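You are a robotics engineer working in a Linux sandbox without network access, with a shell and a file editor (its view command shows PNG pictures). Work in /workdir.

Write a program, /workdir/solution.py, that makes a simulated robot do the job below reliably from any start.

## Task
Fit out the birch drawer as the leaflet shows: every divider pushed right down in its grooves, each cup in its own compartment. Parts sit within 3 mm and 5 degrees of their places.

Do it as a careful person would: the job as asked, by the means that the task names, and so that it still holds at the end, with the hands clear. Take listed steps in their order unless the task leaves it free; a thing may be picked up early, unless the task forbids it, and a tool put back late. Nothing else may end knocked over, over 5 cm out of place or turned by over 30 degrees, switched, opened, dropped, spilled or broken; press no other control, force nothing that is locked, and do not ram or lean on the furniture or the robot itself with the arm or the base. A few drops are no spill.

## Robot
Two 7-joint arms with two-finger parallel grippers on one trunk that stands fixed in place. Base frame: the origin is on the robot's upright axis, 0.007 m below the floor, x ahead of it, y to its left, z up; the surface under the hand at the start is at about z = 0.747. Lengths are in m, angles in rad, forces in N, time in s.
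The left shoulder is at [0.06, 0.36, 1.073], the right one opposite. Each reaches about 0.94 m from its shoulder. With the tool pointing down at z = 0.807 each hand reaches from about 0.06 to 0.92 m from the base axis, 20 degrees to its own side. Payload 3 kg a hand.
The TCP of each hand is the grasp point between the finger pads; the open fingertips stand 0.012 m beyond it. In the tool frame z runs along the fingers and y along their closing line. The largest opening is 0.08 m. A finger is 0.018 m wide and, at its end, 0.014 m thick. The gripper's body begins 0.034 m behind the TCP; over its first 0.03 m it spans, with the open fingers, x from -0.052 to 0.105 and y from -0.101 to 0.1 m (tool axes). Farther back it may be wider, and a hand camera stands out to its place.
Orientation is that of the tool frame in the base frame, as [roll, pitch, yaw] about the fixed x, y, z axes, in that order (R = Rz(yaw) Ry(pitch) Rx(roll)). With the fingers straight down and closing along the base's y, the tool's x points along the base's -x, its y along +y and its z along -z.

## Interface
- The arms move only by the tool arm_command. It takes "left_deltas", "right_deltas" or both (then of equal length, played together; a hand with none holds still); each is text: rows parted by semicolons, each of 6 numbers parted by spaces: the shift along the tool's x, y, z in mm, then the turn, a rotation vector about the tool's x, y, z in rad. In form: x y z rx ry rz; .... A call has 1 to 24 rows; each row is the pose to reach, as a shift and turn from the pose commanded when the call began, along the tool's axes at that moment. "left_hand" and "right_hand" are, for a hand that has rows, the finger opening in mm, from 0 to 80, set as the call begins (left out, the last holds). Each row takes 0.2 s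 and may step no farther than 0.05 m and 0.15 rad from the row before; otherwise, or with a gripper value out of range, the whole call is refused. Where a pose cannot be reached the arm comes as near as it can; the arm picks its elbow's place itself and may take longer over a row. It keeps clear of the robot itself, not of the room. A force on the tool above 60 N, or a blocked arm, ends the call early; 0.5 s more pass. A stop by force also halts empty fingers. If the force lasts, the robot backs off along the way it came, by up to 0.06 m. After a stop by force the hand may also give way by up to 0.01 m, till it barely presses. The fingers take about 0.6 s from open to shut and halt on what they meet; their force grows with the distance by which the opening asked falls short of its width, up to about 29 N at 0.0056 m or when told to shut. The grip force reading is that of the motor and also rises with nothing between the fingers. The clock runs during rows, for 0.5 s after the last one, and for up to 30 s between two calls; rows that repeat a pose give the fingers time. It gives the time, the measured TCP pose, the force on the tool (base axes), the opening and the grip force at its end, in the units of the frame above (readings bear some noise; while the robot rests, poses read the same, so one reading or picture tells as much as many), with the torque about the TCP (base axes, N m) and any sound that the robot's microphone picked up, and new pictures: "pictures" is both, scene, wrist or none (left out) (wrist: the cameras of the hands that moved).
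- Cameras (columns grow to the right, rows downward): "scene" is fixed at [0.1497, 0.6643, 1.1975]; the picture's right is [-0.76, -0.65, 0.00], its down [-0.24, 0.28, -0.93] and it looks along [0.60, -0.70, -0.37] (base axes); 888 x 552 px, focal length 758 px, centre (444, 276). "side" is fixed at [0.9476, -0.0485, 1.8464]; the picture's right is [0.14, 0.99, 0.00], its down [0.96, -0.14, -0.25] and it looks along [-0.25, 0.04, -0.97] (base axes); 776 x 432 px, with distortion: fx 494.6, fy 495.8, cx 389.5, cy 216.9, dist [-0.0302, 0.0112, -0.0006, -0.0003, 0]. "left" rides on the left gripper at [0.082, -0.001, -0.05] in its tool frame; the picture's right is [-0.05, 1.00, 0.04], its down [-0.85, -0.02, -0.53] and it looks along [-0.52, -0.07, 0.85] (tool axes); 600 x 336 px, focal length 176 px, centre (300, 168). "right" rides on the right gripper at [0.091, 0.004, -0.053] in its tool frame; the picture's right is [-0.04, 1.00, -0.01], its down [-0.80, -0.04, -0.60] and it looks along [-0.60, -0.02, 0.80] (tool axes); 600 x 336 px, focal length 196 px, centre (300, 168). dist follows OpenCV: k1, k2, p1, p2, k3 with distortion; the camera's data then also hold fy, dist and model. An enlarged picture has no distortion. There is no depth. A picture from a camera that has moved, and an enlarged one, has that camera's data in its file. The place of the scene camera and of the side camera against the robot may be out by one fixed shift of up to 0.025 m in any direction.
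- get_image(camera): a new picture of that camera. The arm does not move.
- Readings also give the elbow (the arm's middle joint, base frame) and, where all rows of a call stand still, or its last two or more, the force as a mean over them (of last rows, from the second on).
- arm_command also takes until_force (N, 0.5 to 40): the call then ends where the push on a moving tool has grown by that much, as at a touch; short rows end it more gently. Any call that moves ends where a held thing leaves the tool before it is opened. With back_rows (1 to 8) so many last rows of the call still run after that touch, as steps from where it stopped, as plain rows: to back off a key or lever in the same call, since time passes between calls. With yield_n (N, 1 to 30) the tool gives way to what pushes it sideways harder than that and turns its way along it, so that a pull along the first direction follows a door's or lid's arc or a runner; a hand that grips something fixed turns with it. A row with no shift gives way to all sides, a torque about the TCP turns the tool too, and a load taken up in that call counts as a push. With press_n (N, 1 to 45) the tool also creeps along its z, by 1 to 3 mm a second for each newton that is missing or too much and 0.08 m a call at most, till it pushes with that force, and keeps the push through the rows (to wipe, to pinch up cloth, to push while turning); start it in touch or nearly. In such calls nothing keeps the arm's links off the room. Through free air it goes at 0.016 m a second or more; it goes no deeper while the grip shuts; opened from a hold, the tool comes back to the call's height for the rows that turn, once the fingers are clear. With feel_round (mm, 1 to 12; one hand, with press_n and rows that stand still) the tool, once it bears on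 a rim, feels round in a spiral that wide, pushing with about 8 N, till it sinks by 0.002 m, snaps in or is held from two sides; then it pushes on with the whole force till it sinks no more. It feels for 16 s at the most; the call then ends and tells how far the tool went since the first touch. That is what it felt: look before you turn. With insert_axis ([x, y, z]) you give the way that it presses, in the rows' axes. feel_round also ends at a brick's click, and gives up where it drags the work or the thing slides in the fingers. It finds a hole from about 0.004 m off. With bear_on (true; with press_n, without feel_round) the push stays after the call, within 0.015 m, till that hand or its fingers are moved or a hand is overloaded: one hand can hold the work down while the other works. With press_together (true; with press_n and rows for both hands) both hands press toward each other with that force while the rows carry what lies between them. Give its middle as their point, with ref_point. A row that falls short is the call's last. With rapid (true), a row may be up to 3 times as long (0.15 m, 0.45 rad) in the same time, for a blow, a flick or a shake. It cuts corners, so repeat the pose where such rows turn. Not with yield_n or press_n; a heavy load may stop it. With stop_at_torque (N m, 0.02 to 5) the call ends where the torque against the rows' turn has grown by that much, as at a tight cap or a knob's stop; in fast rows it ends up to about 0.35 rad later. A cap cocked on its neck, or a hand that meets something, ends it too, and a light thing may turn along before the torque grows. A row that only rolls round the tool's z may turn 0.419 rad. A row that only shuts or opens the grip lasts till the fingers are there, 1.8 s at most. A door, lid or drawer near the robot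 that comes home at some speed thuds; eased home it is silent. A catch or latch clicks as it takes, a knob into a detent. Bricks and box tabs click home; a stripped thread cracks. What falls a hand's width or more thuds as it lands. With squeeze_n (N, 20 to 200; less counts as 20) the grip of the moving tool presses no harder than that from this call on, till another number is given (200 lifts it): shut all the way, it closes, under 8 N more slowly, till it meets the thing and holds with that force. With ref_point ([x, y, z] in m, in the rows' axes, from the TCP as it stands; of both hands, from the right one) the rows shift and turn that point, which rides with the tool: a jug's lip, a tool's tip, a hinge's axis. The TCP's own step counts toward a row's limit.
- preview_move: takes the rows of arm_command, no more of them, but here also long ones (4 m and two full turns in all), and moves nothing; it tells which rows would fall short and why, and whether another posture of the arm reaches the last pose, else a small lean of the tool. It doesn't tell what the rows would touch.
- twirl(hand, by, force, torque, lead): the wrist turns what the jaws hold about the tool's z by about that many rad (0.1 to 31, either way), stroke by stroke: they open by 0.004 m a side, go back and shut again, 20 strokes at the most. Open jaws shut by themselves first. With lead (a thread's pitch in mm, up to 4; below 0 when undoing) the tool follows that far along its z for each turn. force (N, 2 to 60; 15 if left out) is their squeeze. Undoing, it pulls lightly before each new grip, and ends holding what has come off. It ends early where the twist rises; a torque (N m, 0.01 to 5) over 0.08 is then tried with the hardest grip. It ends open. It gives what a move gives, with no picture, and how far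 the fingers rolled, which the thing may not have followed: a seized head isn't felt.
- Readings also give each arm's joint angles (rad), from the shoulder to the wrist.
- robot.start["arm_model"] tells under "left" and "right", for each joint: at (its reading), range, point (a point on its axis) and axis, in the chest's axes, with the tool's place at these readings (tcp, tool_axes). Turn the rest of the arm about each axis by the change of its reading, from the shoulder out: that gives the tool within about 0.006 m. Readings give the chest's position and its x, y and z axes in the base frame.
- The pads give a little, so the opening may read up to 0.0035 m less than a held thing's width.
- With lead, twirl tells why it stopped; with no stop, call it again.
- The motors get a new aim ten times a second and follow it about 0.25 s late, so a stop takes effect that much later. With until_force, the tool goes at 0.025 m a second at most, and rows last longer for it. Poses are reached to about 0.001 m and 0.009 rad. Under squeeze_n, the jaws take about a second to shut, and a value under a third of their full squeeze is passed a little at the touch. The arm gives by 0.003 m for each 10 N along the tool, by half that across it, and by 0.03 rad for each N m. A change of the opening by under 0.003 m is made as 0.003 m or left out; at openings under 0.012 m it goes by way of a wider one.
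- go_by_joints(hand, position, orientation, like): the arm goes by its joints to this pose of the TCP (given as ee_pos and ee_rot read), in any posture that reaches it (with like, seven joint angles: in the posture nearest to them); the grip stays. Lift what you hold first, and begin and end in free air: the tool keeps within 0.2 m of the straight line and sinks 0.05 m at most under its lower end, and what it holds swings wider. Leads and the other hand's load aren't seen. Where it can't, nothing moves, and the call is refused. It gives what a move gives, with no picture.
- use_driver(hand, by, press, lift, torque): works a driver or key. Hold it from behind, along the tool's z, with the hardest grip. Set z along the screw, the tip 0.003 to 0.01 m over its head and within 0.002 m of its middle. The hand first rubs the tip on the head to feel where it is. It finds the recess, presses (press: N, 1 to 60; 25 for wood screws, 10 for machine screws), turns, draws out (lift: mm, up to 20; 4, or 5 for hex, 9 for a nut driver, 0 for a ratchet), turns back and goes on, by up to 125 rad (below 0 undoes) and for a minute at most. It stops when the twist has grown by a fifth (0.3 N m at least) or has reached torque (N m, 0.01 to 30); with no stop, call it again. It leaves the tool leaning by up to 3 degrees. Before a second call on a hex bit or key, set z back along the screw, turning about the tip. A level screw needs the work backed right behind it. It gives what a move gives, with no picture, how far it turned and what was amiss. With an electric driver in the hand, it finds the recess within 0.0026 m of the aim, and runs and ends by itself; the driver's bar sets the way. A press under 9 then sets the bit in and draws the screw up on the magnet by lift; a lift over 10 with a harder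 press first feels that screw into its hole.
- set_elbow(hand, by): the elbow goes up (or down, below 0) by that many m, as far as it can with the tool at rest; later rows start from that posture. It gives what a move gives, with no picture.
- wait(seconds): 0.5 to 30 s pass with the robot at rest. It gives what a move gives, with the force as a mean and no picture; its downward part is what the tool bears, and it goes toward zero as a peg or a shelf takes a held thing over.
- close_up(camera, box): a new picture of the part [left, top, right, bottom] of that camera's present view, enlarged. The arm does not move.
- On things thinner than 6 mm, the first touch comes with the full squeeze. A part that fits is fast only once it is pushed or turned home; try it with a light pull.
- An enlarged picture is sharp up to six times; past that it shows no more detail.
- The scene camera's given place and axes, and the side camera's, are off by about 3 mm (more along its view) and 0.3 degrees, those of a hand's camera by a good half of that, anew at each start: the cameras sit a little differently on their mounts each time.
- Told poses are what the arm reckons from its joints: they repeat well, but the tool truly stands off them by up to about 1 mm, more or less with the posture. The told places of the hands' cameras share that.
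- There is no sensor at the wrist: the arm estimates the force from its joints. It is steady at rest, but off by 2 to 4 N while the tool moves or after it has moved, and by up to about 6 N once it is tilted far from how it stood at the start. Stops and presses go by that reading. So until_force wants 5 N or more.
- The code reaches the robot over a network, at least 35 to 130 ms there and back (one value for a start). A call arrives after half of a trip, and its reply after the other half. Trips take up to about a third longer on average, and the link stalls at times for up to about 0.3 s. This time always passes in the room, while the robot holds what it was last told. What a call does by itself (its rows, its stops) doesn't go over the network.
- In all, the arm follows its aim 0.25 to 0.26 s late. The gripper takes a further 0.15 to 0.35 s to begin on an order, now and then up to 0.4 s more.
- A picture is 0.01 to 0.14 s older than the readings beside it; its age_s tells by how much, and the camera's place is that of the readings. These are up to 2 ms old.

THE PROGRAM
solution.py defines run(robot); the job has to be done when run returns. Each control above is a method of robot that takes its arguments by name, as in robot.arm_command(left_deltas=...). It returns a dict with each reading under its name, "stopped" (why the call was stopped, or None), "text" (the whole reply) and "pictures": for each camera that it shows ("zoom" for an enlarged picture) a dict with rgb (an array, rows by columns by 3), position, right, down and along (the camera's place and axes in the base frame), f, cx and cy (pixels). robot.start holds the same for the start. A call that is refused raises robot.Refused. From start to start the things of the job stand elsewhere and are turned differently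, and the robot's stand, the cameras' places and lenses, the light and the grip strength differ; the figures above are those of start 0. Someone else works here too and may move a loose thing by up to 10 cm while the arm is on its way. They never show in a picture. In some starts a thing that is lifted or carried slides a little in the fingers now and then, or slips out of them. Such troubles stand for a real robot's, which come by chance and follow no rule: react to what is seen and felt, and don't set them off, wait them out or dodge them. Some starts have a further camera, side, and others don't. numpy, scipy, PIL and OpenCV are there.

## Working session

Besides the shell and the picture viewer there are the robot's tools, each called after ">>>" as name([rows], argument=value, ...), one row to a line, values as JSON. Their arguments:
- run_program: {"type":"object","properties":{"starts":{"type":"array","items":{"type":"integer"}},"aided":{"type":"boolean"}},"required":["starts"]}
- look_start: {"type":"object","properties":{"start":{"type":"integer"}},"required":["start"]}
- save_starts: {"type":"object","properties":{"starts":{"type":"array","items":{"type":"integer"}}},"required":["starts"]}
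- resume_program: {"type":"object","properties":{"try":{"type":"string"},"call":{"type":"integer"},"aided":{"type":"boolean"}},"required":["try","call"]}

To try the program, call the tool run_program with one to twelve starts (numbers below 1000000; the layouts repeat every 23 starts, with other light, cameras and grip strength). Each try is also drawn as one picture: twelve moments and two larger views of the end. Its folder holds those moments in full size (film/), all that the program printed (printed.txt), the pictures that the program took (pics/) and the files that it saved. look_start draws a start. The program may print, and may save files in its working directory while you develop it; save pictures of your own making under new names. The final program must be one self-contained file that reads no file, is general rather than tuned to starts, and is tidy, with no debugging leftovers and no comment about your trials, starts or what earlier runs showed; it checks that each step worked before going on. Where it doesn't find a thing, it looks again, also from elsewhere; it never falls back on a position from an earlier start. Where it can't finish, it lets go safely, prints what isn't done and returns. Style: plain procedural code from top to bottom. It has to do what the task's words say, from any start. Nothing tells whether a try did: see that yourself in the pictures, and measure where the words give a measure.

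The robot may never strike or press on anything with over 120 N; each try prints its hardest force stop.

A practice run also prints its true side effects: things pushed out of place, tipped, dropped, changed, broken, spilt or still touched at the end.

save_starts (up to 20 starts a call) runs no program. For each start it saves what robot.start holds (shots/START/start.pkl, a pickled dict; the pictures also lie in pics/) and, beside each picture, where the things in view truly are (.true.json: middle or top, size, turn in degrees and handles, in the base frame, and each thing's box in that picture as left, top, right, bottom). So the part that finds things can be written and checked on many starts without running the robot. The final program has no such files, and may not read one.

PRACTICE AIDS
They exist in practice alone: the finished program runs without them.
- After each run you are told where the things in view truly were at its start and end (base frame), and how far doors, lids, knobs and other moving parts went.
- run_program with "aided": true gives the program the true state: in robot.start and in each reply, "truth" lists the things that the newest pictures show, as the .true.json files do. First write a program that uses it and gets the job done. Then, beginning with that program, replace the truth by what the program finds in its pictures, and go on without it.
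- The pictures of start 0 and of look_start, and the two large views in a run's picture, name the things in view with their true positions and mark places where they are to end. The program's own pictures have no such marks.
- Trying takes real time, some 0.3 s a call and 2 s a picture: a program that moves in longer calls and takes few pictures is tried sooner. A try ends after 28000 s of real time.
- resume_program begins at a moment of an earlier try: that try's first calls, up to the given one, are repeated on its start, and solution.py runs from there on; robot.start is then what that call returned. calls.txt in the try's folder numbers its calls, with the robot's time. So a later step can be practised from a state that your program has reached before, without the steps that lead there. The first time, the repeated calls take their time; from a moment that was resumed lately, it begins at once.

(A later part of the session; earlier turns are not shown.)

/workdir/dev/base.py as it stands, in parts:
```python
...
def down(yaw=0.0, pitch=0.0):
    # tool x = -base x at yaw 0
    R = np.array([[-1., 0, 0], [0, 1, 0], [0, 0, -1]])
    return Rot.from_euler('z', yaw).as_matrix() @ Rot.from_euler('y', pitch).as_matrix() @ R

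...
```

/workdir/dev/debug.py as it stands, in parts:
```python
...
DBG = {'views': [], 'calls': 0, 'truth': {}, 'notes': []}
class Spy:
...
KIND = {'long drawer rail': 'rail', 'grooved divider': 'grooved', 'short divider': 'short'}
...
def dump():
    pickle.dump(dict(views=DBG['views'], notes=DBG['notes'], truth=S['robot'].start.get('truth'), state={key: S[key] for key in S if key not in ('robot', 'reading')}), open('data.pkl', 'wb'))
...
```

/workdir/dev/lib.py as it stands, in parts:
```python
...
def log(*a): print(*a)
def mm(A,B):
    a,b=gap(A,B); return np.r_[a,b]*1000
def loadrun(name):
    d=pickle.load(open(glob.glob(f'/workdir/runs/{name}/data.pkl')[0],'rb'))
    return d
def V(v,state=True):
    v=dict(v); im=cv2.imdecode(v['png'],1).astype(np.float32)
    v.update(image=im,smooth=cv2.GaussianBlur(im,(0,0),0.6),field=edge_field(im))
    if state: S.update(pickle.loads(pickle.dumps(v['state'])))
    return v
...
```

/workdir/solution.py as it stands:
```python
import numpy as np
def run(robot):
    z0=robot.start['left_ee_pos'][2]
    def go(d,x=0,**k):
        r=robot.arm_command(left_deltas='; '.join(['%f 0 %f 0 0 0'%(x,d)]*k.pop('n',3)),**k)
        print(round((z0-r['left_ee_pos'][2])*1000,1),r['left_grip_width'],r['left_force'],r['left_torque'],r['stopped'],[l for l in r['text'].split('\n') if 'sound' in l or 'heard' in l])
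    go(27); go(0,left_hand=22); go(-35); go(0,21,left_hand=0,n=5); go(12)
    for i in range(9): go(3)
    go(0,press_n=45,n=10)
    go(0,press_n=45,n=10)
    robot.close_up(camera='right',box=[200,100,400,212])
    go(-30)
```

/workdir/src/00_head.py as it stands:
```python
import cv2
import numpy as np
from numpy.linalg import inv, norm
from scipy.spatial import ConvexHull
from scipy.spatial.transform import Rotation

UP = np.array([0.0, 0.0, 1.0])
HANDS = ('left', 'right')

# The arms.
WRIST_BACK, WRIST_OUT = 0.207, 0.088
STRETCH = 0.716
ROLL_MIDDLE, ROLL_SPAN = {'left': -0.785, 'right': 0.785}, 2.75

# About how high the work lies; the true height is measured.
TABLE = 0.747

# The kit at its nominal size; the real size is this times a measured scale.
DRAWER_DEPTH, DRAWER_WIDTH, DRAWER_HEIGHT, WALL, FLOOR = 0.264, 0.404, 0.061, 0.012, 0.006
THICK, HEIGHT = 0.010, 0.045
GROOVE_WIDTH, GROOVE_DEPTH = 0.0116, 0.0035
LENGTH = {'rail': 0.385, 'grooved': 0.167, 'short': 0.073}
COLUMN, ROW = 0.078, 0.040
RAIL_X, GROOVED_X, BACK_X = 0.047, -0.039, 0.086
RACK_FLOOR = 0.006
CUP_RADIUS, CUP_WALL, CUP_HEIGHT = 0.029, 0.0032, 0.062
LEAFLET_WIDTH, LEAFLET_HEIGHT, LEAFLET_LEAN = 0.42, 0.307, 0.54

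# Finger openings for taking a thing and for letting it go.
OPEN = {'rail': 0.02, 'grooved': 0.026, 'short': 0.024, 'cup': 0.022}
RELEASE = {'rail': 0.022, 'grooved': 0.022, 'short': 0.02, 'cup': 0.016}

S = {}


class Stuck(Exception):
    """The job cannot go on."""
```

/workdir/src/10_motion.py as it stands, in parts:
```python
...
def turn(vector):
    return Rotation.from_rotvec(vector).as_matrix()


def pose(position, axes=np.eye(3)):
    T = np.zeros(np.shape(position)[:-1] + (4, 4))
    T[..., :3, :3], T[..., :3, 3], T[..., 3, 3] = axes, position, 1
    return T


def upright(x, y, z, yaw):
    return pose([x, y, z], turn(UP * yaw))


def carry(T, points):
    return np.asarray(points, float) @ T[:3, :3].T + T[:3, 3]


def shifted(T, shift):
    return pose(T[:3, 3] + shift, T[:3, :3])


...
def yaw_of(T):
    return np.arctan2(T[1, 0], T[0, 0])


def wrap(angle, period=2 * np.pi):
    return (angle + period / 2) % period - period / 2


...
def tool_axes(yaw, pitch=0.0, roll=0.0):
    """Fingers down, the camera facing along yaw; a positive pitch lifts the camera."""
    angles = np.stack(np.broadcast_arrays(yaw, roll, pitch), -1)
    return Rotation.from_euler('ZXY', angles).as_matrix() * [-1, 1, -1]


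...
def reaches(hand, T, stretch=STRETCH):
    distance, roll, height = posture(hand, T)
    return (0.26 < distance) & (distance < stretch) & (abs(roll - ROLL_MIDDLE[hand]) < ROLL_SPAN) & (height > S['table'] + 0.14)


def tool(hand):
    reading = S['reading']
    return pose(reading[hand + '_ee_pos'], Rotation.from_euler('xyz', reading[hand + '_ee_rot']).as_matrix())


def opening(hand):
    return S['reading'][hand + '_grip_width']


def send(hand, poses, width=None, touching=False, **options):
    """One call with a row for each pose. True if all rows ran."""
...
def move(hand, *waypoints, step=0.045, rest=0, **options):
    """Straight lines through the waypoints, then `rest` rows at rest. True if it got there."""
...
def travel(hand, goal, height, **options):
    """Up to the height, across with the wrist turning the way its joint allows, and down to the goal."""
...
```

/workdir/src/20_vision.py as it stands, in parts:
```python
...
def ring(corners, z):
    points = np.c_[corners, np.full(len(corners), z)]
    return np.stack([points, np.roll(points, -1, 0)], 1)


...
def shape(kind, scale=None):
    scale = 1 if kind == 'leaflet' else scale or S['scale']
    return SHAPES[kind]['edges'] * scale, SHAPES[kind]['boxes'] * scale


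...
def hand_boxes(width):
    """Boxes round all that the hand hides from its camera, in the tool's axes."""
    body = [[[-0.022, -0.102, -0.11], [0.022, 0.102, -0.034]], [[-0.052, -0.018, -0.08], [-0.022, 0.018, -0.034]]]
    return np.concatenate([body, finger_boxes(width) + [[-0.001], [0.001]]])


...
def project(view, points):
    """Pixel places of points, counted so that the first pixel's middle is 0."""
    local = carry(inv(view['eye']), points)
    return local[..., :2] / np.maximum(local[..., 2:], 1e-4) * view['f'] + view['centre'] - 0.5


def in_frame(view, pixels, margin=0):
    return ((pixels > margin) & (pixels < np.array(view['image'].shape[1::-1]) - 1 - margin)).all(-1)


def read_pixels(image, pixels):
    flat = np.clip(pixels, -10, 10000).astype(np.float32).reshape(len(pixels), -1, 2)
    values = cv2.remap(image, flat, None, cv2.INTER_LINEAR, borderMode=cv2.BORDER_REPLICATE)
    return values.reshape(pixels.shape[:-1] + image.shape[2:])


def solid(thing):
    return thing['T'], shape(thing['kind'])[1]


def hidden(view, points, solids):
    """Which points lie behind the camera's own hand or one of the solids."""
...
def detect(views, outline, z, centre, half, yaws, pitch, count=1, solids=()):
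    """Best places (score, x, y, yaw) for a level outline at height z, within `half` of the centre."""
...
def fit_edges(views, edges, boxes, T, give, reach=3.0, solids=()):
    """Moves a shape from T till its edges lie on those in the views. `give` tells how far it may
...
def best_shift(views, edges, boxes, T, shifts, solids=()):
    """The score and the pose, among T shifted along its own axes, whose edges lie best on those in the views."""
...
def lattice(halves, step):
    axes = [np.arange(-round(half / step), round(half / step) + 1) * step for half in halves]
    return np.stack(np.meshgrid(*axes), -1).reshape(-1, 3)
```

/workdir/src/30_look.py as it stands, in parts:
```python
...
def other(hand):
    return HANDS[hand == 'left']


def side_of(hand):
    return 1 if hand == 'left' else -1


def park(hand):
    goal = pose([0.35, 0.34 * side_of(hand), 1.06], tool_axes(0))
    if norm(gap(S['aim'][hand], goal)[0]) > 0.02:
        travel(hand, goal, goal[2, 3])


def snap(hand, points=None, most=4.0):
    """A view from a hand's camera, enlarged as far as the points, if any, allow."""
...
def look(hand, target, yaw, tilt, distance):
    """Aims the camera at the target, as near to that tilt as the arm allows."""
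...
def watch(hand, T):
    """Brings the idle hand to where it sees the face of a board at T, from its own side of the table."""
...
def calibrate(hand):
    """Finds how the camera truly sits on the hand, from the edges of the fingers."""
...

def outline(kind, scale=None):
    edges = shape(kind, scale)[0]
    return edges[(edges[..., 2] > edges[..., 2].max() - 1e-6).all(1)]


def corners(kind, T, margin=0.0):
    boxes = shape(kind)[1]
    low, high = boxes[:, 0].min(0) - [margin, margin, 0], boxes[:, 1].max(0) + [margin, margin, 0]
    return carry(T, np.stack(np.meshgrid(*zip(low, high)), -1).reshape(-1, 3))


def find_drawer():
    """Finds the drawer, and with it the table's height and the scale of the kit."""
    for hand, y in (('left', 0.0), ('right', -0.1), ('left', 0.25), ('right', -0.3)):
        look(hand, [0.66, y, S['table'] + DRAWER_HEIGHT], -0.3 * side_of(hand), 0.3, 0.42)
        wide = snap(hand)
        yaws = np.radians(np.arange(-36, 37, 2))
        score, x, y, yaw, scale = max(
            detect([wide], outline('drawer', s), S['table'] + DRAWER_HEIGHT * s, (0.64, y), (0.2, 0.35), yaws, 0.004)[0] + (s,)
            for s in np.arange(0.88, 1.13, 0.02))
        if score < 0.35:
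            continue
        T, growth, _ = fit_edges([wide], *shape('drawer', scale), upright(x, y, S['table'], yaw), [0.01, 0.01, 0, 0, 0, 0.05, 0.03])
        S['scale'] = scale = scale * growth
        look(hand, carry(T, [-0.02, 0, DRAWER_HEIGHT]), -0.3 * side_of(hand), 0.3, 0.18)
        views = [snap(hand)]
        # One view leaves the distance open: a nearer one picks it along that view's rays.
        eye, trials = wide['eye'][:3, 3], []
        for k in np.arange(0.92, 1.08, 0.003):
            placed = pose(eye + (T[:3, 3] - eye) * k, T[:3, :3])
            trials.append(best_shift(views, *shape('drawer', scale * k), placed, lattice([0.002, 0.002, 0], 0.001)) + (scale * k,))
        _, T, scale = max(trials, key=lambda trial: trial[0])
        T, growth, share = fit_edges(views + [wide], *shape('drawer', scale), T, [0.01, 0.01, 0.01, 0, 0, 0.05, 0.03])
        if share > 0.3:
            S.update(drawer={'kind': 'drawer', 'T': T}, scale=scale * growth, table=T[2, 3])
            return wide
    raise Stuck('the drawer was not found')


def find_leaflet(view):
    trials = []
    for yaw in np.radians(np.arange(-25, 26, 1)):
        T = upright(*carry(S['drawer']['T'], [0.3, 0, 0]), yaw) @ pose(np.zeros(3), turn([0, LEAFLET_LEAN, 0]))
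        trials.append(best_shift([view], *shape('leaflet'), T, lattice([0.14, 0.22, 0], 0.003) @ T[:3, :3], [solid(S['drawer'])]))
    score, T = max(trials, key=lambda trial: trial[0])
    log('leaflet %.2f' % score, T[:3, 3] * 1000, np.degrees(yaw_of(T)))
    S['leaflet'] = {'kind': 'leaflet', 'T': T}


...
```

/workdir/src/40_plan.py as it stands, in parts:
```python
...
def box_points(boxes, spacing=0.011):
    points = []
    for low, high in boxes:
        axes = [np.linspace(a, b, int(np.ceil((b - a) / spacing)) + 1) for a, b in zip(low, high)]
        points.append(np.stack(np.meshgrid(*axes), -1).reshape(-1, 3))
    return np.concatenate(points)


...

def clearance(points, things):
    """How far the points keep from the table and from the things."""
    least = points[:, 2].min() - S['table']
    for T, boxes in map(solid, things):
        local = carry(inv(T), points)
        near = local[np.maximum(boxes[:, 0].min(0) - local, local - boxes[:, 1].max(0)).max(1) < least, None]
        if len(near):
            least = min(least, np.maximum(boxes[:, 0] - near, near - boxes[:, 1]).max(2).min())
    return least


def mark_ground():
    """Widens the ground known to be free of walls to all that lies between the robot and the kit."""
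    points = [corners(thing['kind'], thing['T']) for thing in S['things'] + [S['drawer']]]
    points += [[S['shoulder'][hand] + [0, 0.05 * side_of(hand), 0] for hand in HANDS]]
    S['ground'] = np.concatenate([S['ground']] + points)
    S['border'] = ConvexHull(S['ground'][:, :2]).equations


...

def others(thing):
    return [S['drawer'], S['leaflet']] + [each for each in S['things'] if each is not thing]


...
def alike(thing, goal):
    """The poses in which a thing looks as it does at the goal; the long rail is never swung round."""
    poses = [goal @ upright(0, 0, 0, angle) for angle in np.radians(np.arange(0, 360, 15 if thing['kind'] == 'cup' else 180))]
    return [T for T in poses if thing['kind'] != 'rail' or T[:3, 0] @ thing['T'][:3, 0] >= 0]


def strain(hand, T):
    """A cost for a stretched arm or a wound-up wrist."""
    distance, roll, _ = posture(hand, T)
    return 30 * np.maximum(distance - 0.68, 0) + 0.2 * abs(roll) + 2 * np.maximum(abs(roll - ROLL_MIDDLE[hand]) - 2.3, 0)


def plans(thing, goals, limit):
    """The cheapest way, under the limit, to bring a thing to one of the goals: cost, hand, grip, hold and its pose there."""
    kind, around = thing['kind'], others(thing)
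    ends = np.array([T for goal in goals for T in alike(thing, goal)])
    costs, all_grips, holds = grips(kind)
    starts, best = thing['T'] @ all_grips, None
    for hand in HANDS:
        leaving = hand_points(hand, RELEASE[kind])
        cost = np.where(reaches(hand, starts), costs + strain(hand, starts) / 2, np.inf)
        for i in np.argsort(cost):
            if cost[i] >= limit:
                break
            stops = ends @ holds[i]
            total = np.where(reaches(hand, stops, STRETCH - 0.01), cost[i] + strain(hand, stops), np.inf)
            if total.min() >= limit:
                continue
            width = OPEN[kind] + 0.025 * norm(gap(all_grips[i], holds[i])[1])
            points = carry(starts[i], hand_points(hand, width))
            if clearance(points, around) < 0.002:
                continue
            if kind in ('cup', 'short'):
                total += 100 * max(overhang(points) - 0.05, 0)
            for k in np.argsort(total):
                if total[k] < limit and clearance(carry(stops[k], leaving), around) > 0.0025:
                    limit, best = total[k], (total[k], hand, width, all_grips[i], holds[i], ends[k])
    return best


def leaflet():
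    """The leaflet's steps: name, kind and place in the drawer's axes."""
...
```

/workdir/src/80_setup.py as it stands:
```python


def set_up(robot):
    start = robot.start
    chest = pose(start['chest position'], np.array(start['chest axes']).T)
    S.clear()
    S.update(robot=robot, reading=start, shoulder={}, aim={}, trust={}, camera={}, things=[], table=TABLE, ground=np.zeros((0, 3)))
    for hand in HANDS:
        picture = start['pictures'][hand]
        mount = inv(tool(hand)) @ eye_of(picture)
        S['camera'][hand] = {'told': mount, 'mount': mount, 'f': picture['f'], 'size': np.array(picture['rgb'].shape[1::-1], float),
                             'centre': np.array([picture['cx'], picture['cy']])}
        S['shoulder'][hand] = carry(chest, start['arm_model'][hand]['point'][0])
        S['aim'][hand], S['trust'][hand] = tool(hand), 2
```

```bash
cd /workdir && mkdir -p old && cp -r src old/src_012 && python3 - <<'E'
p='src/00_head.py'; s=open(p).read()
s=s.replace('''S = {}
''','''COUNT = {'rail': 1, 'grooved': 4, 'short': 7, 'cup': 3}
CUP_TINTS = {'white cup': [0.34, 0.34, 0.32], 'blue cup': [0.14, 0.32, 0.54], 'red cup': [0.66, 0.19, 0.15]}

S = {}
''')
s=s.replace('''class Stuck(Exception):''','''class Setback(Exception):
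    """A step went wrong and can be tried again after a fresh look."""


class Stuck(Exception):''')
open(p,'w').write(s)

p='src/30_look.py'; s=open(p).read()
a=s.index('def outline('); b=s.index('def corners(')
s=s[:a]+s[b:]
s=s.replace('''def find_drawer():''','''def outline(kind, scale=None):
    """The edges round the top of a standing thing."""
    edges = shape(kind, scale)[0]
    if kind in LENGTH:
        x, y, z = edges.max((0, 1))
        return ring([[-x, -y], [x, -y], [x, y], [-x, y]], z)
    return edges[(edges[..., 2] > edges[..., 2].max() - 1e-6).all(1)]


def find_drawer():''')
s=s.replace('''        if share > 0.3:
            S.update(drawer={'kind': 'drawer', 'T': T}, scale=scale * growth, table=T[2, 3])
            return wide
''','''        if share > 0.5:
            # The grooves in the side walls tell which way round it stands.
            edges, boxes = shape('drawer', scale * growth)
            grooves = edges[(abs(edges[:, 0, 0]) < 0.1 * scale) & (np.ptp(edges[..., 2], axis=1) > 0.01)]
            T = max((T, T @ upright(0, 0, 0, np.pi)), key=lambda T: best_shift(views, grooves, boxes, T, lattice([0.002, 0.002, 0], 0.0005))[0])
            S.update(drawer={'kind': 'drawer', 'T': T}, scale=scale * growth, table=T[2, 3])
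            return wide
''')
a=s.index('def find_leaflet(')
s=s[:a]+'''def find_leaflet(views):
    soft = [dict(view, field=cv2.GaussianBlur(view['field'], (0, 0), view['f'] / 150)) for view in views]
    trials = []
    for yaw in np.radians(np.arange(-30, 31, 1.5)):
        T = upright(*S['drawer']['T'][:3, 3] + [0.3, 0, 0], yaw) @ pose(np.zeros(3), turn([0, LEAFLET_LEAN, 0]))
        trials.append(best_shift(soft, *shape('leaflet'), T, lattice([0.14, 0.22, 0], 0.005) @ T[:3, :3]))
    T = max(trials, key=lambda trial: trial[0])[1]
    T, _, share = fit_edges(views, *shape('leaflet'), T, [0.005, 0.005, 0.005, 0, 0, 0.01, 0], reach=5.0)
    log('leaflet %.2f' % share, T[:3, 3] * 1000, np.degrees(yaw_of(T)))
    S['leaflet'] = {'kind': 'leaflet', 'T': T}


def nearest_views(views, T, count=6):
    return sorted(views, key=lambda view: norm(view['eye'][:3, 3] - T[:3, 3]))[:count]


def cup_name(views, T):
    rim = carry(T, outline('cup')[:, 0].reshape(2, -1, 3).mean(0))
    colours = []
    for view in nearest_views(views, T, 3):
        pixels = project(view, rim)
        colours.append(read_pixels(view['image'], pixels)[in_frame(view, pixels) & ~hidden(view, rim, [])])
    colour = np.median(np.concatenate(colours + [np.ones((1, 3))]), 0)
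    log('   tint', colour / colour.sum())
    return min(CUP_TINTS, key=lambda name: norm(colour / colour.sum() - CUP_TINTS[name]))


def missing(kind):
    return COUNT[kind] - sum(thing['kind'] == kind for thing in S['things'])


def find_standing(views, kind, floor):
    """Adds to the known things those of this kind that the views show standing at that height."""
    top, solids = outline(kind), [solid(thing) for thing in [S['drawer']] + S['things']]
    yaws = [0] if kind == 'cup' else np.arange(0, np.pi, 0.0045 / LENGTH[kind])
    trials = []
    for _, x, y, yaw in detect(views, top, floor + top[0, 0, 2], (0.66, S['drawer']['T'][1, 3]), (0.4, 0.66), yaws, 0.002, 60, solids):
        T = upright(x, y, floor, yaw)
        near = nearest_views(views, T)
        T, _, share = fit_edges(near, *shape(kind), T, [0.002, 0.002, 0, 0, 0, 0.03 * (kind != 'cup'), 0], solids=solids)
        trials.append((share, T))
    trials.sort(key=lambda trial: -trial[0])
    for share, T in trials:
        inside = carry(T, box_points(shape(kind)[1] * [0.8, 0.5, 0.5], 0.004) + UP * 0.01)
        if missing(kind) and share > 0.55 and clearance(inside, [S['drawer']] + S['things']) > 0:
            S['things'].append({'kind': kind, 'T': T, 'name': cup_name(views, T) if kind == 'cup' else kind})
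            log('   found', S['things'][-1]['name'], '%.2f' % share, T[:3, 3] * 1000, '%.0f' % np.degrees(yaw_of(T)), off(S['things'][-1]))


def look_down(targets):
    views = []
    for x, y in targets:
        hand = HANDS[int(y < S['drawer']['T'][1, 3] / 2)]
        target = np.array([x, y, S['table'] + 0.05])
        look(hand, target, 0, 0.1, 0.26)
        views.append(snap(hand, [target], 1.5))
    return views


def move_drawer_to(T):
    S['drawer']['T'] = T
    for thing in fitted():
        thing['T'] = T @ thing['place']


def follow_drawer(views):
    T, top = S['drawer']['T'], outline('drawer')
    yaws = yaw_of(T) + np.radians(np.arange(-30, 31, 1))
    _, x, y, yaw = detect(views, top, S['table'] + top[0, 0, 2], T[:2, 3], (0.15, 0.15), yaws, 0.003)[0]
    T, _, share = fit_edges(views, *shape('drawer'), upright(x, y, S['table'], yaw), [0.005, 0.005, 0, 0, 0, 0.03, 0], reach=4.0)
    log('   follow', mm(S['drawer']['T'], T), '%.2f' % share)
    move_drawer_to(T)


def survey():
    """Looks all over the table, a second time from elsewhere if need be, for the parts that are not fitted yet."""
    S['things'], views = fitted(), []
    first = [(-0.17, 0.11), (0.02, 0.11), (0.2, 0.11), (0.2, 0.36), (0.02, 0.36), (-0.15, 0.33)]
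    second = [(-0.26, 0.04), (-0.06, 0.02), (0.14, 0.02), (0.12, 0.24), (0.1, 0.42), (-0.07, 0.42), (-0.07, 0.24), (-0.26, 0.24)]
    for spots in (first, second):
        middle = S['drawer']['T'][:2, 3]
        views += look_down([middle + (x, side * y) for side in (1, -1) for x, y in spots] + [middle + (spots[1][0], 0.54)])
        follow_drawer(views)
        for kind in COUNT:
            for floor in ([0] if kind == 'cup' else [RACK_FLOOR * S['scale'], 0]):
                if missing(kind):
                    find_standing(views, kind, S['table'] + floor)
        if not any(map(missing, COUNT)):
            mark_ground()
            return views
    raise Stuck('not all parts were found')
'''
open(p,'w').write(s)

p='src/40_plan.py'; s=open(p).read()
s=s.replace('''        for i in np.argsort(cost):
            if cost[i] >= limit:''','''        for T in S['failed']:
            cost += 6 * ((norm(starts[:, :3, 3] - T[:3, 3], axis=1) < 0.011) & (starts[:, :3, 0] @ T[:3, 0] > 0.9))
        for i in np.argsort(cost):
            if cost[i] >= limit:''')
s=s.replace('''def others(thing):''','''def fitted():
    return [thing for thing in S['things'] if 'place' in thing]


def others(thing):''')
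open(p,'w').write(s)
p='src/80_setup.py'; s=open(p).read()
s=s.replace("things=[], ","things=[], failed=[], ")
open(p,'w').write(s)
E
cat > src/50_work.py <<'E'


# ---------------------------------------------------------------- handling

def need(condition, trouble='the arm could not go on'):
    if not condition:
        raise Setback(trouble)


def carrying_height():
    return S['table'] + 0.15


def holds(hand):
    return 0.001 < opening(hand) < 0.016


def relocate(views, thing, play):
    """Fits a standing thing anew, within `play` of where it was. True if it is there."""
    solids = [solid(each) for each in others(thing)]
    spin = 0 if thing['kind'] == 'cup' else 0.05
    T = best_shift(views, *shape(thing['kind']), thing['T'], lattice([play, play, 0], play / 12), solids)[1]
    T, _, share = fit_edges(views, *shape(thing['kind']), T, [play, play, 0, 0, 0, spin, 0], solids=solids)
    log('   relocate', thing['kind'], mm(thing['T'], T), '%.2f' % share)
    thing['T'] = T
    return share > 0.35


def take(hand, thing, width, grip, hold):
    kind = thing['kind']
    park(other(hand))
    S['failed'].append(thing['T'] @ grip)
    need(travel(hand, shifted(thing['T'] @ grip, UP * 0.08), carrying_height(), width=width, rest=2))
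    need(relocate([snap(hand, corners(kind, thing['T'], 0.01))], thing, 0.006), 'the part is not where it was')
    goal = thing['T'] @ grip
    need(move(hand, shifted(goal, UP * 0.04), goal, until_force=8), 'the hand met something')
    send(hand, [goal] * 4, width=0, touching=True)
    log('   shut', opening(hand), S['reading'][hand + '_grip_force'])
    need(holds(hand), 'the fingers missed the part')
    S['failed'].pop()
    thing.update(held=inv(hold), hand=hand)
    need(move(hand, shifted(goal, UP * 0.025), until_force=25), 'the part did not come up')


def let_go(hand, thing):
    send(hand, [S['aim'][hand]] * 4, width=RELEASE[thing['kind']], touching=True)
    del thing['held']


def lift(hand, height=0.08):
    return move(hand, shifted(S['aim'][hand], UP * height), step=0.02, rest=2)


def set_down(hand, thing, place):
    goal = place @ inv(thing['held'])
    need(travel(hand, shifted(goal, UP * 0.03), carrying_height()))
    if move(hand, shifted(goal, UP * 0.003), until_force=8):
        move(hand, shifted(goal, -UP * 0.001), step=0.001, until_force=6, touching=True)
    log('   down', mm(goal, tool(hand)))
    thing['T'] = place
    let_go(hand, thing)
    lift(hand)


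def tipped(place, half, lead, trail):
    """A board's pose with its lower corners at +half and -half shifted by lead and trail from their seats."""
    lead, trail = np.array(lead), np.array(trail)
    return place @ pose((lead + trail) / 2, turn(np.cross([0.5 / half, 0, 0], lead - trail)))


def seats(kind, place):
    """For the ends at +x and -x of a board: the middle of the groove's floor, and the groove's height."""
    scale, found = S['scale'], []
    for end in (1, -1):
        point = carry(S['drawer']['T'] @ place, [end * LENGTH[kind] / 2 * scale, 0, 0])
        seat = (point, (DRAWER_HEIGHT - FLOOR) * scale)
        for host in fitted():
            if host['kind'] in ('rail', 'grooved'):
                local = carry(inv(S['drawer']['T'] @ host['place']), point)
                if abs(local[1]) < THICK / 2 and abs(local[0]) < LENGTH[host['kind']] / 2 * scale:
                    seat = (carry(host['T'], local), HEIGHT * scale)
        found.append(seat)
    return found


def measure_drawer(views):
    """Fits the drawer anew, and in it the dividers that have grooves."""
    before = S['drawer']['T']
    solids = [solid(thing) for thing in S['things']]
    T = best_shift(views, *shape('drawer'), before, lattice([0.008, 0.008, 0], 0.0006), solids)[1]
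    T, _, share = fit_edges(views, *shape('drawer'), T, [0.003, 0.003, 0.002, 0.003, 0.003, 0.02, 0], reach=4.0, solids=solids)
    log('   drawer', mm(before, T), '%.2f' % share)
    need(share > 0.55, 'the drawer is not where it was')
    move_drawer_to(T)
    for thing in fitted():
        if thing['kind'] in ('rail', 'grooved'):
            thing['T'] = fit_edges(views, *shape(thing['kind']), thing['T'], [0.0005, 0.0005, 0, 0, 0, 0.003, 0],
                                   solids=[solid(each) for each in others(thing)])[0]


def register(views):
    """Corrects the place of the camera that took these views by how they show the drawer."""
    drawer = S['drawer']
    edges = np.concatenate([carry(inv(drawer['T']) @ thing['T'], shape(thing['kind'])[0])
                            for thing in [drawer] + fitted() if thing['kind'] in ('drawer', 'rail', 'grooved')])
    boxes, solids = shape('drawer')[1], [solid(thing) for thing in S['things']]
    across = lattice([0.006, 0.006, 0], 0.0004) @ (inv(drawer['T']) @ views[0]['eye'])[:3, :3].T
    T = best_shift(views, edges, boxes, drawer['T'], across, solids)[1]
    T, _, share = fit_edges(views, edges, boxes, T, [0.001] * 3 + [0.002] * 3 + [0], solids=solids)
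    log('   register', mm(drawer['T'], T), '%.2f' % share)
    for view in views:
        view['eye'] = drawer['T'] @ inv(T) @ view['eye']


def side_views(hand, thing):
    """The idle hand's views of a thing and of the drawer under it, the nearer end first."""
    T, kind = thing['T'], thing['kind']
    points = corners(kind, T, 0.012)
    points = np.concatenate([points + UP * 0.005, np.c_[points[:, :2], np.full(8, S['table'] + 0.04)]])
    near = carry(inv(T), points)[:, 0] * (inv(T) @ tool(other(hand)))[0, 3] > 0
    views = [snap(other(hand), part, 5.0) for part in ([points[near], points[~near]] if kind == 'rail' else [points])]
    for view in views:
        view['blinds'].append((tool(hand), hand_boxes(opening(hand))))
    register(views)
    return views


def measure_part(thing, own, side, play):
    """Fits a part anew: across by the working hand's views, if any, along and in height by the idle hand's.
    Gives the share of its edges found."""
    edges, boxes = shape(thing['kind'])
    solids = [solid(each) for each in others(thing)]
    turns = np.arange(-round(play / 0.001), round(play / 0.001) + 1) * 0.001 / edges[..., 0].max()
    middle = pose(UP * 0.03)
    T = max((best_shift(side, edges, boxes, thing['T'] @ pose(UP * 0.03, turn([0, angle, 0])) @ inv(middle),
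                        lattice([play, 0, play], 0.0006), solids) for angle in turns), key=lambda trial: trial[0])[1]
    if thing['kind'] == 'cup':
        T, _, share = fit_edges(own + side, edges, boxes, T, [0.003, 0.003, 0.003, 0.05, 0.05, 0, 0], reach=5.0, solids=solids)
    else:
        T = fit_edges(own, edges, boxes, T, [0, 0.0004, 0, 0.002, 0, 0.004, 0], solids=solids)[0]
        T, _, share = fit_edges(side, edges, boxes, T, [0.002, 0, 0.002, 0, 0.02, 0, 0], solids=solids)
        if len(side) > 1:
            T = best_shift(side[:1], edges, boxes, T, lattice([0.003, 0, 0], 0.0001), solids)[1]
    log('   part', mm(thing['T'], T), '%.2f' % share)
    if share > 0.4:
        thing['T'] = T
    return share > 0.4


def measure_held(hand, thing, own):
    """Finds how a thing sits in the fingers."""
    need(holds(hand), 'the part slipped out')
    T = own[0]['tool'] if own else tool(hand)
    thing['T'] = T @ thing['held']
    side = side_views(hand, thing)
    need(measure_part(thing, own, side, 0.007) or measure_part(thing, own, side, 0.02), 'the part is not seen in the fingers')
    thing['held'] = inv(T) @ thing['T']


def hover(hand, thing, place):
    """Holds a thing over its place, with the idle hand looking on, and measures both."""
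    goal = shifted(S['drawer']['T'] @ place, UP * ((DRAWER_HEIGHT - FLOOR) * S['scale'] + 0.018))
    need(travel(hand, goal @ inv(thing['held']), carrying_height()))
    watch(other(hand), goal)
    thing['T'] = tool(hand) @ thing['held']
    own = [snap(hand)]
    measure_drawer(own)
    measure_held(hand, thing, own)


def enter_grooves(hand, thing, place, scope):
    """Feels first one end of a board, then the other, into its groove, and slides it down. True if it went in."""
    half = LENGTH[thing['kind']] / 2 * S['scale']
    ends = np.array([[half, 0, 0], [-half, 0, 0]])
    (front, front_height), (back, back_height) = seats(thing['kind'], place)
    goal = S['drawer']['T'] @ place
    goal = tipped(goal, half, *(carry(inv(goal), [front, back]) - ends))
    log('   seat', mm(S['drawer']['T'] @ place, goal), 'span %.1f' % ((norm(front - back) - 2 * half) * 1000))
    sways = scope * (0.001 + 0.013 * half) * np.array([0] + [1, 1, -1, -1] * 3 + [0])
    depths, nudge = np.linspace(-0.001, 0.0035, len(sways)), scope * 0.0014
    if back_height > front_height:
        half = -half
    high, low = max(front_height, back_height), min(front_height, back_height)
    raised = max(high, low + 0.006)

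    def at(along, lead, trail, lead_sway=0.0, trail_sway=0.0):
        along *= np.sign(half)
        return tipped(goal, half, [along, lead_sway, min(lead, trail)], [along, trail_sway, trail]) @ inv(thing['held'])

    need(move(hand, at(-nudge, high + 0.002, raised + 0.002), rest=1))
    log('   A', ends_at(goal, hand, thing, half, high, low))
    lead_down = [at(-nudge, high - depth, raised - depth, lead_sway=sway) for sway, depth in zip(sways, depths)]
    lead_in = [at(along, high - depths[-1], raised - depths[-1], lead_sway=sway / 2)
               for sway, along in zip(sways[5:], np.linspace(-nudge, nudge, 9))]
    need(move(hand, *lead_down, *lead_in, touching=True))
    log('   B', ends_at(goal, hand, thing, half, high, low))
    trail_down = [at(nudge, high - depths[-1], low - depth, trail_sway=sway) for sway, depth in zip(sways, depths)]
    need(move(hand, at(nudge, high - depths[-1], low + 0.0025), *trail_down, at(nudge / 2, high, low - 0.005), touching=True))
    log('   D', ends_at(goal, hand, thing, half, high, low))
    measure_held(hand, thing, [])
    log('   D2', ends_at(goal, hand, thing, half, high, low))
    if carry(inv(goal) @ thing['T'], ends)[:, 2].max() > low - 0.002:
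        log('MISSED THE GROOVE')
        return False
    move(hand, at(0, high, low - 0.008), at(0, high, 0), step=0.004, until_force=12, touching=True)
    log('   depth %.1f' % ((inv(goal) @ tool(hand) @ thing['held'])[2, 3] * 1000))
    thing['T'] = tool(hand) @ thing['held']
    return True


def press(hand, thing, along):
    """Pushes a board down with the shut fingertips, that far along from its middle."""
    top = carry(thing['T'], [along, 0, HEIGHT * S['scale']])
    pitches = np.array(sorted(np.arange(-8, 9) / 10, key=abs))
    axes = tool_axes(yaw_of(S['aim'][hand]) + np.pi, pitches)
    touches = pose(top - 0.0105 * axes[:, :, 2] + UP * 0.009 * abs(np.sin(pitches))[:, None], axes)
    touch = touches[reaches(hand, touches, STRETCH - 0.015).argmax()]
    above = shifted(touch, UP * 0.008)
    need(travel(hand, above, above[2, 3]))
    send(hand, [above] * 4, width=0)
    move(hand, shifted(touch, -UP * 0.045), step=0.0025, until_force=40, touching=True)
    log('   pressed', mm(touch, tool(hand)))
    thing['T'] = shifted(thing['T'], UP * (tool(hand)[2, 3] - touch[2, 3]))
    need(move(hand, shifted(touch, UP * 0.035), step=0.02))


def fit_divider(hand, thing, place):
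    for scope in (1.0, 1.0, 1.6):
        hover(hand, thing, place)
        if enter_grooves(hand, thing, place, scope):
            break
    else:
        raise Setback('the divider did not enter its grooves')
    let_go(hand, thing)
    goal, half, along = S['drawer']['T'] @ place, LENGTH[thing['kind']] / 2 * S['scale'], 0
    for _ in range(5):
        press(hand, thing, along)
        seen = measure_part(thing, [], side_views(hand, thing), 0.008)
        proud = carry(inv(goal) @ thing['T'], [[half, 0, 0], [-half, 0, 0]])[:, 2]
        log('   proud', proud * 1000)
        if seen and proud.max() < 0.0015:
            break
        along = 0.6 * half * np.clip((proud[0] - proud[1]) / 0.002, -1, 1)
    else:
        print('A divider may not be right down.')
    thing.update(T=goal, place=place)


def fit_cup(hand, thing, place):
    hover(hand, thing, place)
    goal = S['drawer']['T'] @ place @ inv(thing['held'])
    need(move(hand, shifted(goal, UP * 0.066), shifted(goal, UP * 0.005), step=0.005, until_force=8), 'the cup met something')
    move(hand, goal, step=0.001, until_force=6, touching=True)
    log('   cup', mm(goal, tool(hand)))
    thing['T'] = S['drawer']['T'] @ place
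    let_go(hand, thing)
    lift(hand, 0.06)
    views = [snap(hand)]
    measure_drawer(views)
    need(relocate(views, thing, 0.006), 'the cup is not seen in its compartment')
    log('   cup off', (thing['T'] - S['drawer']['T'] @ place)[:2, 3] * 1000)
    if norm((thing['T'] - S['drawer']['T'] @ place)[:2, 3]) < 0.0018:
        thing['place'] = place


def rest_places(thing):
    """Free places on the table, in front of the drawer, where a thing can be stood and taken afresh."""
    front = corners('drawer', S['drawer']['T'])[:, 0].min()
    places = [upright(x, y, S['table'], np.pi / 2) for y in (0, 0.08, -0.08, 0.16, -0.16, 0.24) for x in (min(front - 0.06, 0.47), 0.36)]
    points = box_points(shape(thing['kind'])[1])
    return [T for T in places if clearance(carry(T, points), others(thing), 0.05) > 0.04][:3]


def pull_drawer():
    """Draws the drawer a little nearer, which makes room for the hand behind it."""
    T, scale = S['drawer']['T'], S['scale']
    T = upright(*T[:3, 3], wrap(yaw_of(T), np.pi))
    points = carry(T, box_points(shape('drawer')[1][:1]) + UP * 0.02)
    shifts = [turn(UP * angle) @ T[:3, 0] * -0.04 for angle in (0, 0.2, -0.2, 0.4, -0.4)]
    shift = max(shifts, key=lambda shift: clearance(points + shift, S['things'], 0.03))
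    hand = HANDS[int(T[1, 3] < 0)]
    grip = T @ pose(np.array([(WALL - DRAWER_DEPTH) / 2, 0, DRAWER_HEIGHT - 0.012]) * scale, tool_axes(-side_of(hand) * np.pi / 2))
    park(other(hand))
    need(travel(hand, shifted(grip, UP * 0.08), carrying_height(), width=0.04, rest=2))
    measure_drawer([snap(hand)])
    need(move(hand, grip, until_force=8), 'the hand met something')
    send(hand, [grip] * 4, width=0, touching=True)
    S['pulled'] = True
    move(hand, shifted(grip, shift), step=0.005, until_force=25, touching=True)
    send(hand, [S['aim'][hand]] * 4, width=0.04, touching=True)
    lift(hand)
    follow_drawer(look_down([T[:2, 3] + (0, y) for y in (0.11, -0.11)]))


def bring(name, kind, place):
    """Brings a part to its place or, if no grip serves for that, to where it can be taken better. True once it is fitted."""
    loose = [thing for thing in S['things'] if thing['kind'] == kind and 'place' not in thing and thing['name'] in (name, kind)]
    need(loose, 'the %s is not seen' % name)
    thing = min(loose, key=lambda thing: thing['T'][0, 3])
    plan = plans(thing, [S['drawer']['T'] @ place], 3.5)
    direct, cramped = plan is not None, kind == 'rail' and 'pulled' not in S
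    plan = plan or plans(thing, rest_places(thing), 13 if cramped else 30)
    if plan is None and cramped:
        log('pull')
        pull_drawer()
        return False
    need(plan, 'there is no way to take the ' + name)
    _, hand, width, grip, hold, goal = plan
    log(name, 'direct' if direct else 'relay', hand, 'cost %.1f' % plan[0], grip[:3, 3] * 1000, 'pitch %.2f roll %.2f' % (np.arcsin(hold[2, 0]), norm(gap(grip, hold)[1])))
    take(hand, thing, width, grip, hold)
    if direct:
        (fit_cup if kind == 'cup' else fit_divider)(hand, thing, inv(S['drawer']['T']) @ goal)
        park(other(hand))
    else:
        set_down(hand, thing, goal)
    return 'place' in thing


def free_hands():
    """Stands whatever is held on a free place, and takes both hands out of the way."""
    for thing in S['things']:
        if 'held' in thing and holds(thing['hand']):
            hand = thing['hand']
            park(other(hand))
            places = [T for place in rest_places(thing) for T in alike(thing, place) if reaches(hand, T @ inv(thing['held']))]
            try:
                set_down(hand, thing, min(places, key=lambda T: strain(hand, T @ inv(thing['held']))))
            except Setback:
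                pass
        thing.pop('held', None)
    for hand in sorted(HANDS, key=lambda hand: tool(hand)[0, 3]):
        if opening(hand) < 0.014:
            send(hand, [S['aim'][hand]] * 4, width=0.02, touching=True)
        park(hand)


def do_step(name, kind, place):
    for _ in range(10):
        try:
            if bring(name, kind, place):
                return
        except Setback as setback:
            print('%s: %s; looking again.' % (name, setback))
            log('SETBACK', truth_now())
            free_hands()
            survey()
    raise Stuck('the %s could not be fitted' % name)
E
python3 - <<'E'
p='/workdir/src/40_plan.py'; s=open(p).read()
s=s.replace('''def clearance(points, things):
    """How far the points keep from the table and from the things."""
    least = points[:, 2].min() - S['table']
''','''def clearance(points, things, most=None):
    """How far the points keep from the things: up to `most` or else their height over the table."""
    least = most or points[:, 2].min() - S['table']
''')
open(p,'w').write(s)
E
cat >> dev/debug.py <<'E'
def ends_at(goal, hand, thing, half, high, low):
    return (carry(inv(goal) @ tool(hand) @ thing['held'], [[half, 0, 0], [-half, 0, 0]]) - [[half, 0, high], [-half, 0, low]]).ravel() * 1000
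def off(thing):
    c = [np.array(t['centre'][:2]) - thing['T'][:2, 3] for t in (DBG.get('last_truth') or []) + (S['robot'].start.get('truth') or []) if KIND.get(t['name'], t['name'].replace('organizer ', '')) == thing['name']]
    return min(c, key=norm) * 1000 if c else None
def truth_now():
    r = S['robot'].get_image(camera='scene')
    old = S['robot'].start.get('truth') or []
    return [(t['name'], t['centre'], t['yaw'], t['tilt']) for t in r.get('truth') or [] if not any(norm(np.subtract(t['centre'], o['centre'])) < 0.002 for o in old)
            and not any(norm(np.subtract(t['centre'][:2], f['T'][:2, 3])) < 0.004 for f in fitted())]
E
cat > dev/probe3.py <<'E'

def run(robot):
    set_up(Spy(robot))
    try:
        for h in HANDS:
            log('calib', h, calibrate(h), mm(S['camera'][h]['told'], S['camera'][h]['mount']))
        wide = find_drawer()
        log('drawer', S['drawer']['T'][:3, 3] * 1000, np.degrees(yaw_of(S['drawer']['T'])), S['scale'] * 404)
        find_leaflet([wide] + survey())
        for step in leaflet():
            do_step(*step)
        free_hands()
        log('DONE')
    except Stuck as e:
        log('STUCK', e)
    finally:
        r = S['robot'].get_image(camera='scene'); DBG['notes'].append(r.get('truth'))
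        dump()
        print(' ' * 2500)
E
cat > dev/t24.py <<'E'
exec(open('/workdir/dev/lib.py').read())
def off(t): return ''
for n in ('27','25'):
    d=loadrun('012_start'+n)
    wide=[V(v) for v in d['views'] if v['by']=='find_drawer'][:1]
    sv=[V(v) for v in d['views'] if v['by']=='survey_views']
    t0=time.time(); S['things']=[]
    print(max(detect(wide, outline('drawer', s), TABLE + DRAWER_HEIGHT * s, (0.64, 0), (0.2, 0.35), np.radians(np.arange(-36, 37, 2)), 0.004)[0] + (s,) for s in np.arange(0.88, 1.13, 0.02)))
    follow_drawer(sv)
    for k in COUNT: find_standing(sv,k,S['table']+(k!='cup')*0.006*S['scale']); print(time.time()-t0)
    find_leaflet(wide+sv); print(time.time()-t0)
E
python3 dev/t24.py
```

```text
(np.float64(0.4479672288818932), np.float64(0.664), np.float64(-0.216), np.float64(-0.06981317007977318), np.float64(0.9800000000000001))
   follow [ 1.8189  0.7938  0.     -0.     -0.     -2.6749] 0.78
   found rail 0.88 [ 857.886  -259.5526  743.3764] 81 
17.837803602218628
   found grooved 0.69 [816.5092  96.3335 743.3764] 155 
   found grooved 0.64 [829.5172 140.1417 743.3764] 155 
   found grooved 0.63 [790.603   58.5445 743.3764] 154 
   found grooved 0.61 [848.6262 180.892  743.3764] 155 
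26.999967575073242
   found short 0.94 [ 618.0693 -496.4131  743.3764] 76 
   found short 0.91 [ 699.7913 -517.3066  743.3764] 76 
   found short 0.90 [ 578.9979 -478.4527  743.3764] 78 
   found short 0.89 [ 536.7228 -475.5939  743.3764] 76 
   found short 0.88 [ 658.823  -506.8872  743.3764] 76 
   found short 0.87 [ 780.2325 -541.4495  743.3764] 74 
   found short 0.86 [ 740.3573 -527.7904  743.3764] 76 
31.223291397094727
   tint [0.5503 0.2618 0.1879]
   found red cup 0.94 [ 516.5473 -568.8224  737.3653] -0 
   tint [0.3327 0.3376 0.3296]
   found white cup 0.93 [ 844.1115 -599.925   737.3653] 0 
   tint [0.2367 0.3142 0.4492]
   found blue cup 0.86 [ 646.8022 -656.2742  737.3653] 0 
34.265323877334595
leaflet 0.75 [ 927.2172 -309.1599  745.896 ] -18.016023457645904
36.66198968887329
(np.float64(0.4662544099174765), np.float64(0.628), np.float64(-0.036000000000000004), np.float64(-0.03490658503988659), np.float64(1.0))
   follow [ 1.3215  0.8143 -0.     -0.     -0.      6.6809] 0.61
   found rail 0.68 [872.0386   4.6871 749.5148] 88 
18.486125707626343
   found grooved 0.90 [704.3924 358.7838 749.5148] 155 
   found grooved 0.87 [666.9059 276.7159 749.5148] 155 
   found grooved 0.86 [648.0477 235.7011 749.5148] 155 
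   found grooved 0.85 [685.6511 317.6784 749.5148] 155 
27.866425037384033
   found short 0.94 [ 677.7991 -336.3366  749.5148] 87 
   found short 0.84 [ 634.5784 -338.4841  749.5148] 87 
   found short 0.84 [ 593.6415 -331.4232  749.5148] 87 
   found short 0.81 [ 761.6695 -336.091   749.5148] 86 
   found short 0.80 [ 551.6144 -328.8958  749.5148] 86 
   found short 0.79 [ 719.6283 -339.161   749.5148] 87 
   found short 0.78 [ 804.0052 -344.4417  749.5148] 87 
32.24994349479675
   tint [0.3457 0.3327 0.3215]
   found white cup 0.86 [ 649.4549 -428.1554  743.501 ] -0 
   tint [0.2022 0.3292 0.4686]
   found blue cup 0.85 [ 732.4436 -497.0935  743.501 ] 0 
   tint [0.5494 0.2281 0.2226]
   found red cup 0.82 [ 863.3936 -448.3075  743.501 ] -0 
35.29885482788086
leaflet 0.64 [ 922.5343 -109.5957  749.5215] 1.1050315703854412
37.648215770721436
```

```bash
cd /workdir && python3 - <<'E'
p='src/00_head.py'; s=open(p).read()
a=s.index('CUP_TINTS'); b=s.index('\n',a)
s=s[:a]+"CUPS = ('red cup', 'white cup', 'blue cup')"+s[b:]
open(p,'w').write(s)
p='src/30_look.py'; s=open(p).read()
s=s.replace('def cup_name(views, T):','def blueness(views, T):')
a=s.index("    log('   tint'"); b=s.index('def missing(')
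s=s[:a]+'''    return (colour[2] - colour[0]) / colour.sum()


def name_cups(views):
    cups = [thing for thing in S['things'] if thing['kind'] == 'cup' and 'place' not in thing]
    names = [name for name in CUPS if all(thing['name'] != name for thing in fitted())]
    for cup, name in zip(sorted(cups, key=lambda cup: blueness(views, cup['T'])), names):
        cup['name'] = name


'''+s[b:]
s=s.replace("'name': cup_name(views, T) if kind == 'cup' else kind})","'name': kind})")
s=s.replace("            mark_ground()\n","            name_cups(views)\n            mark_ground()\n")
open(p,'w').write(s)
p='dev/debug.py'; s=open(p).read()
s=s.replace("KIND.get(t['name'], t['name'].replace('organizer ', '')) == thing['name']","KIND.get(t['name'], t['name'][-3:]) == thing['kind']")
open(p,'w').write(s)
E
cat > dev/build.sh <<'E'
#!/bin/bash
cd /workdir && cat src/*.py dev/debug.py ${1:-dev/probe3.py} > solution.py && python3 -m pyflakes solution.py 2>/dev/null; python3 -c "import ast;ast.parse(open('/workdir/solution.py').read())"
E
chmod +x dev/build.sh; dev/build.sh
```

```text
(no output)
```

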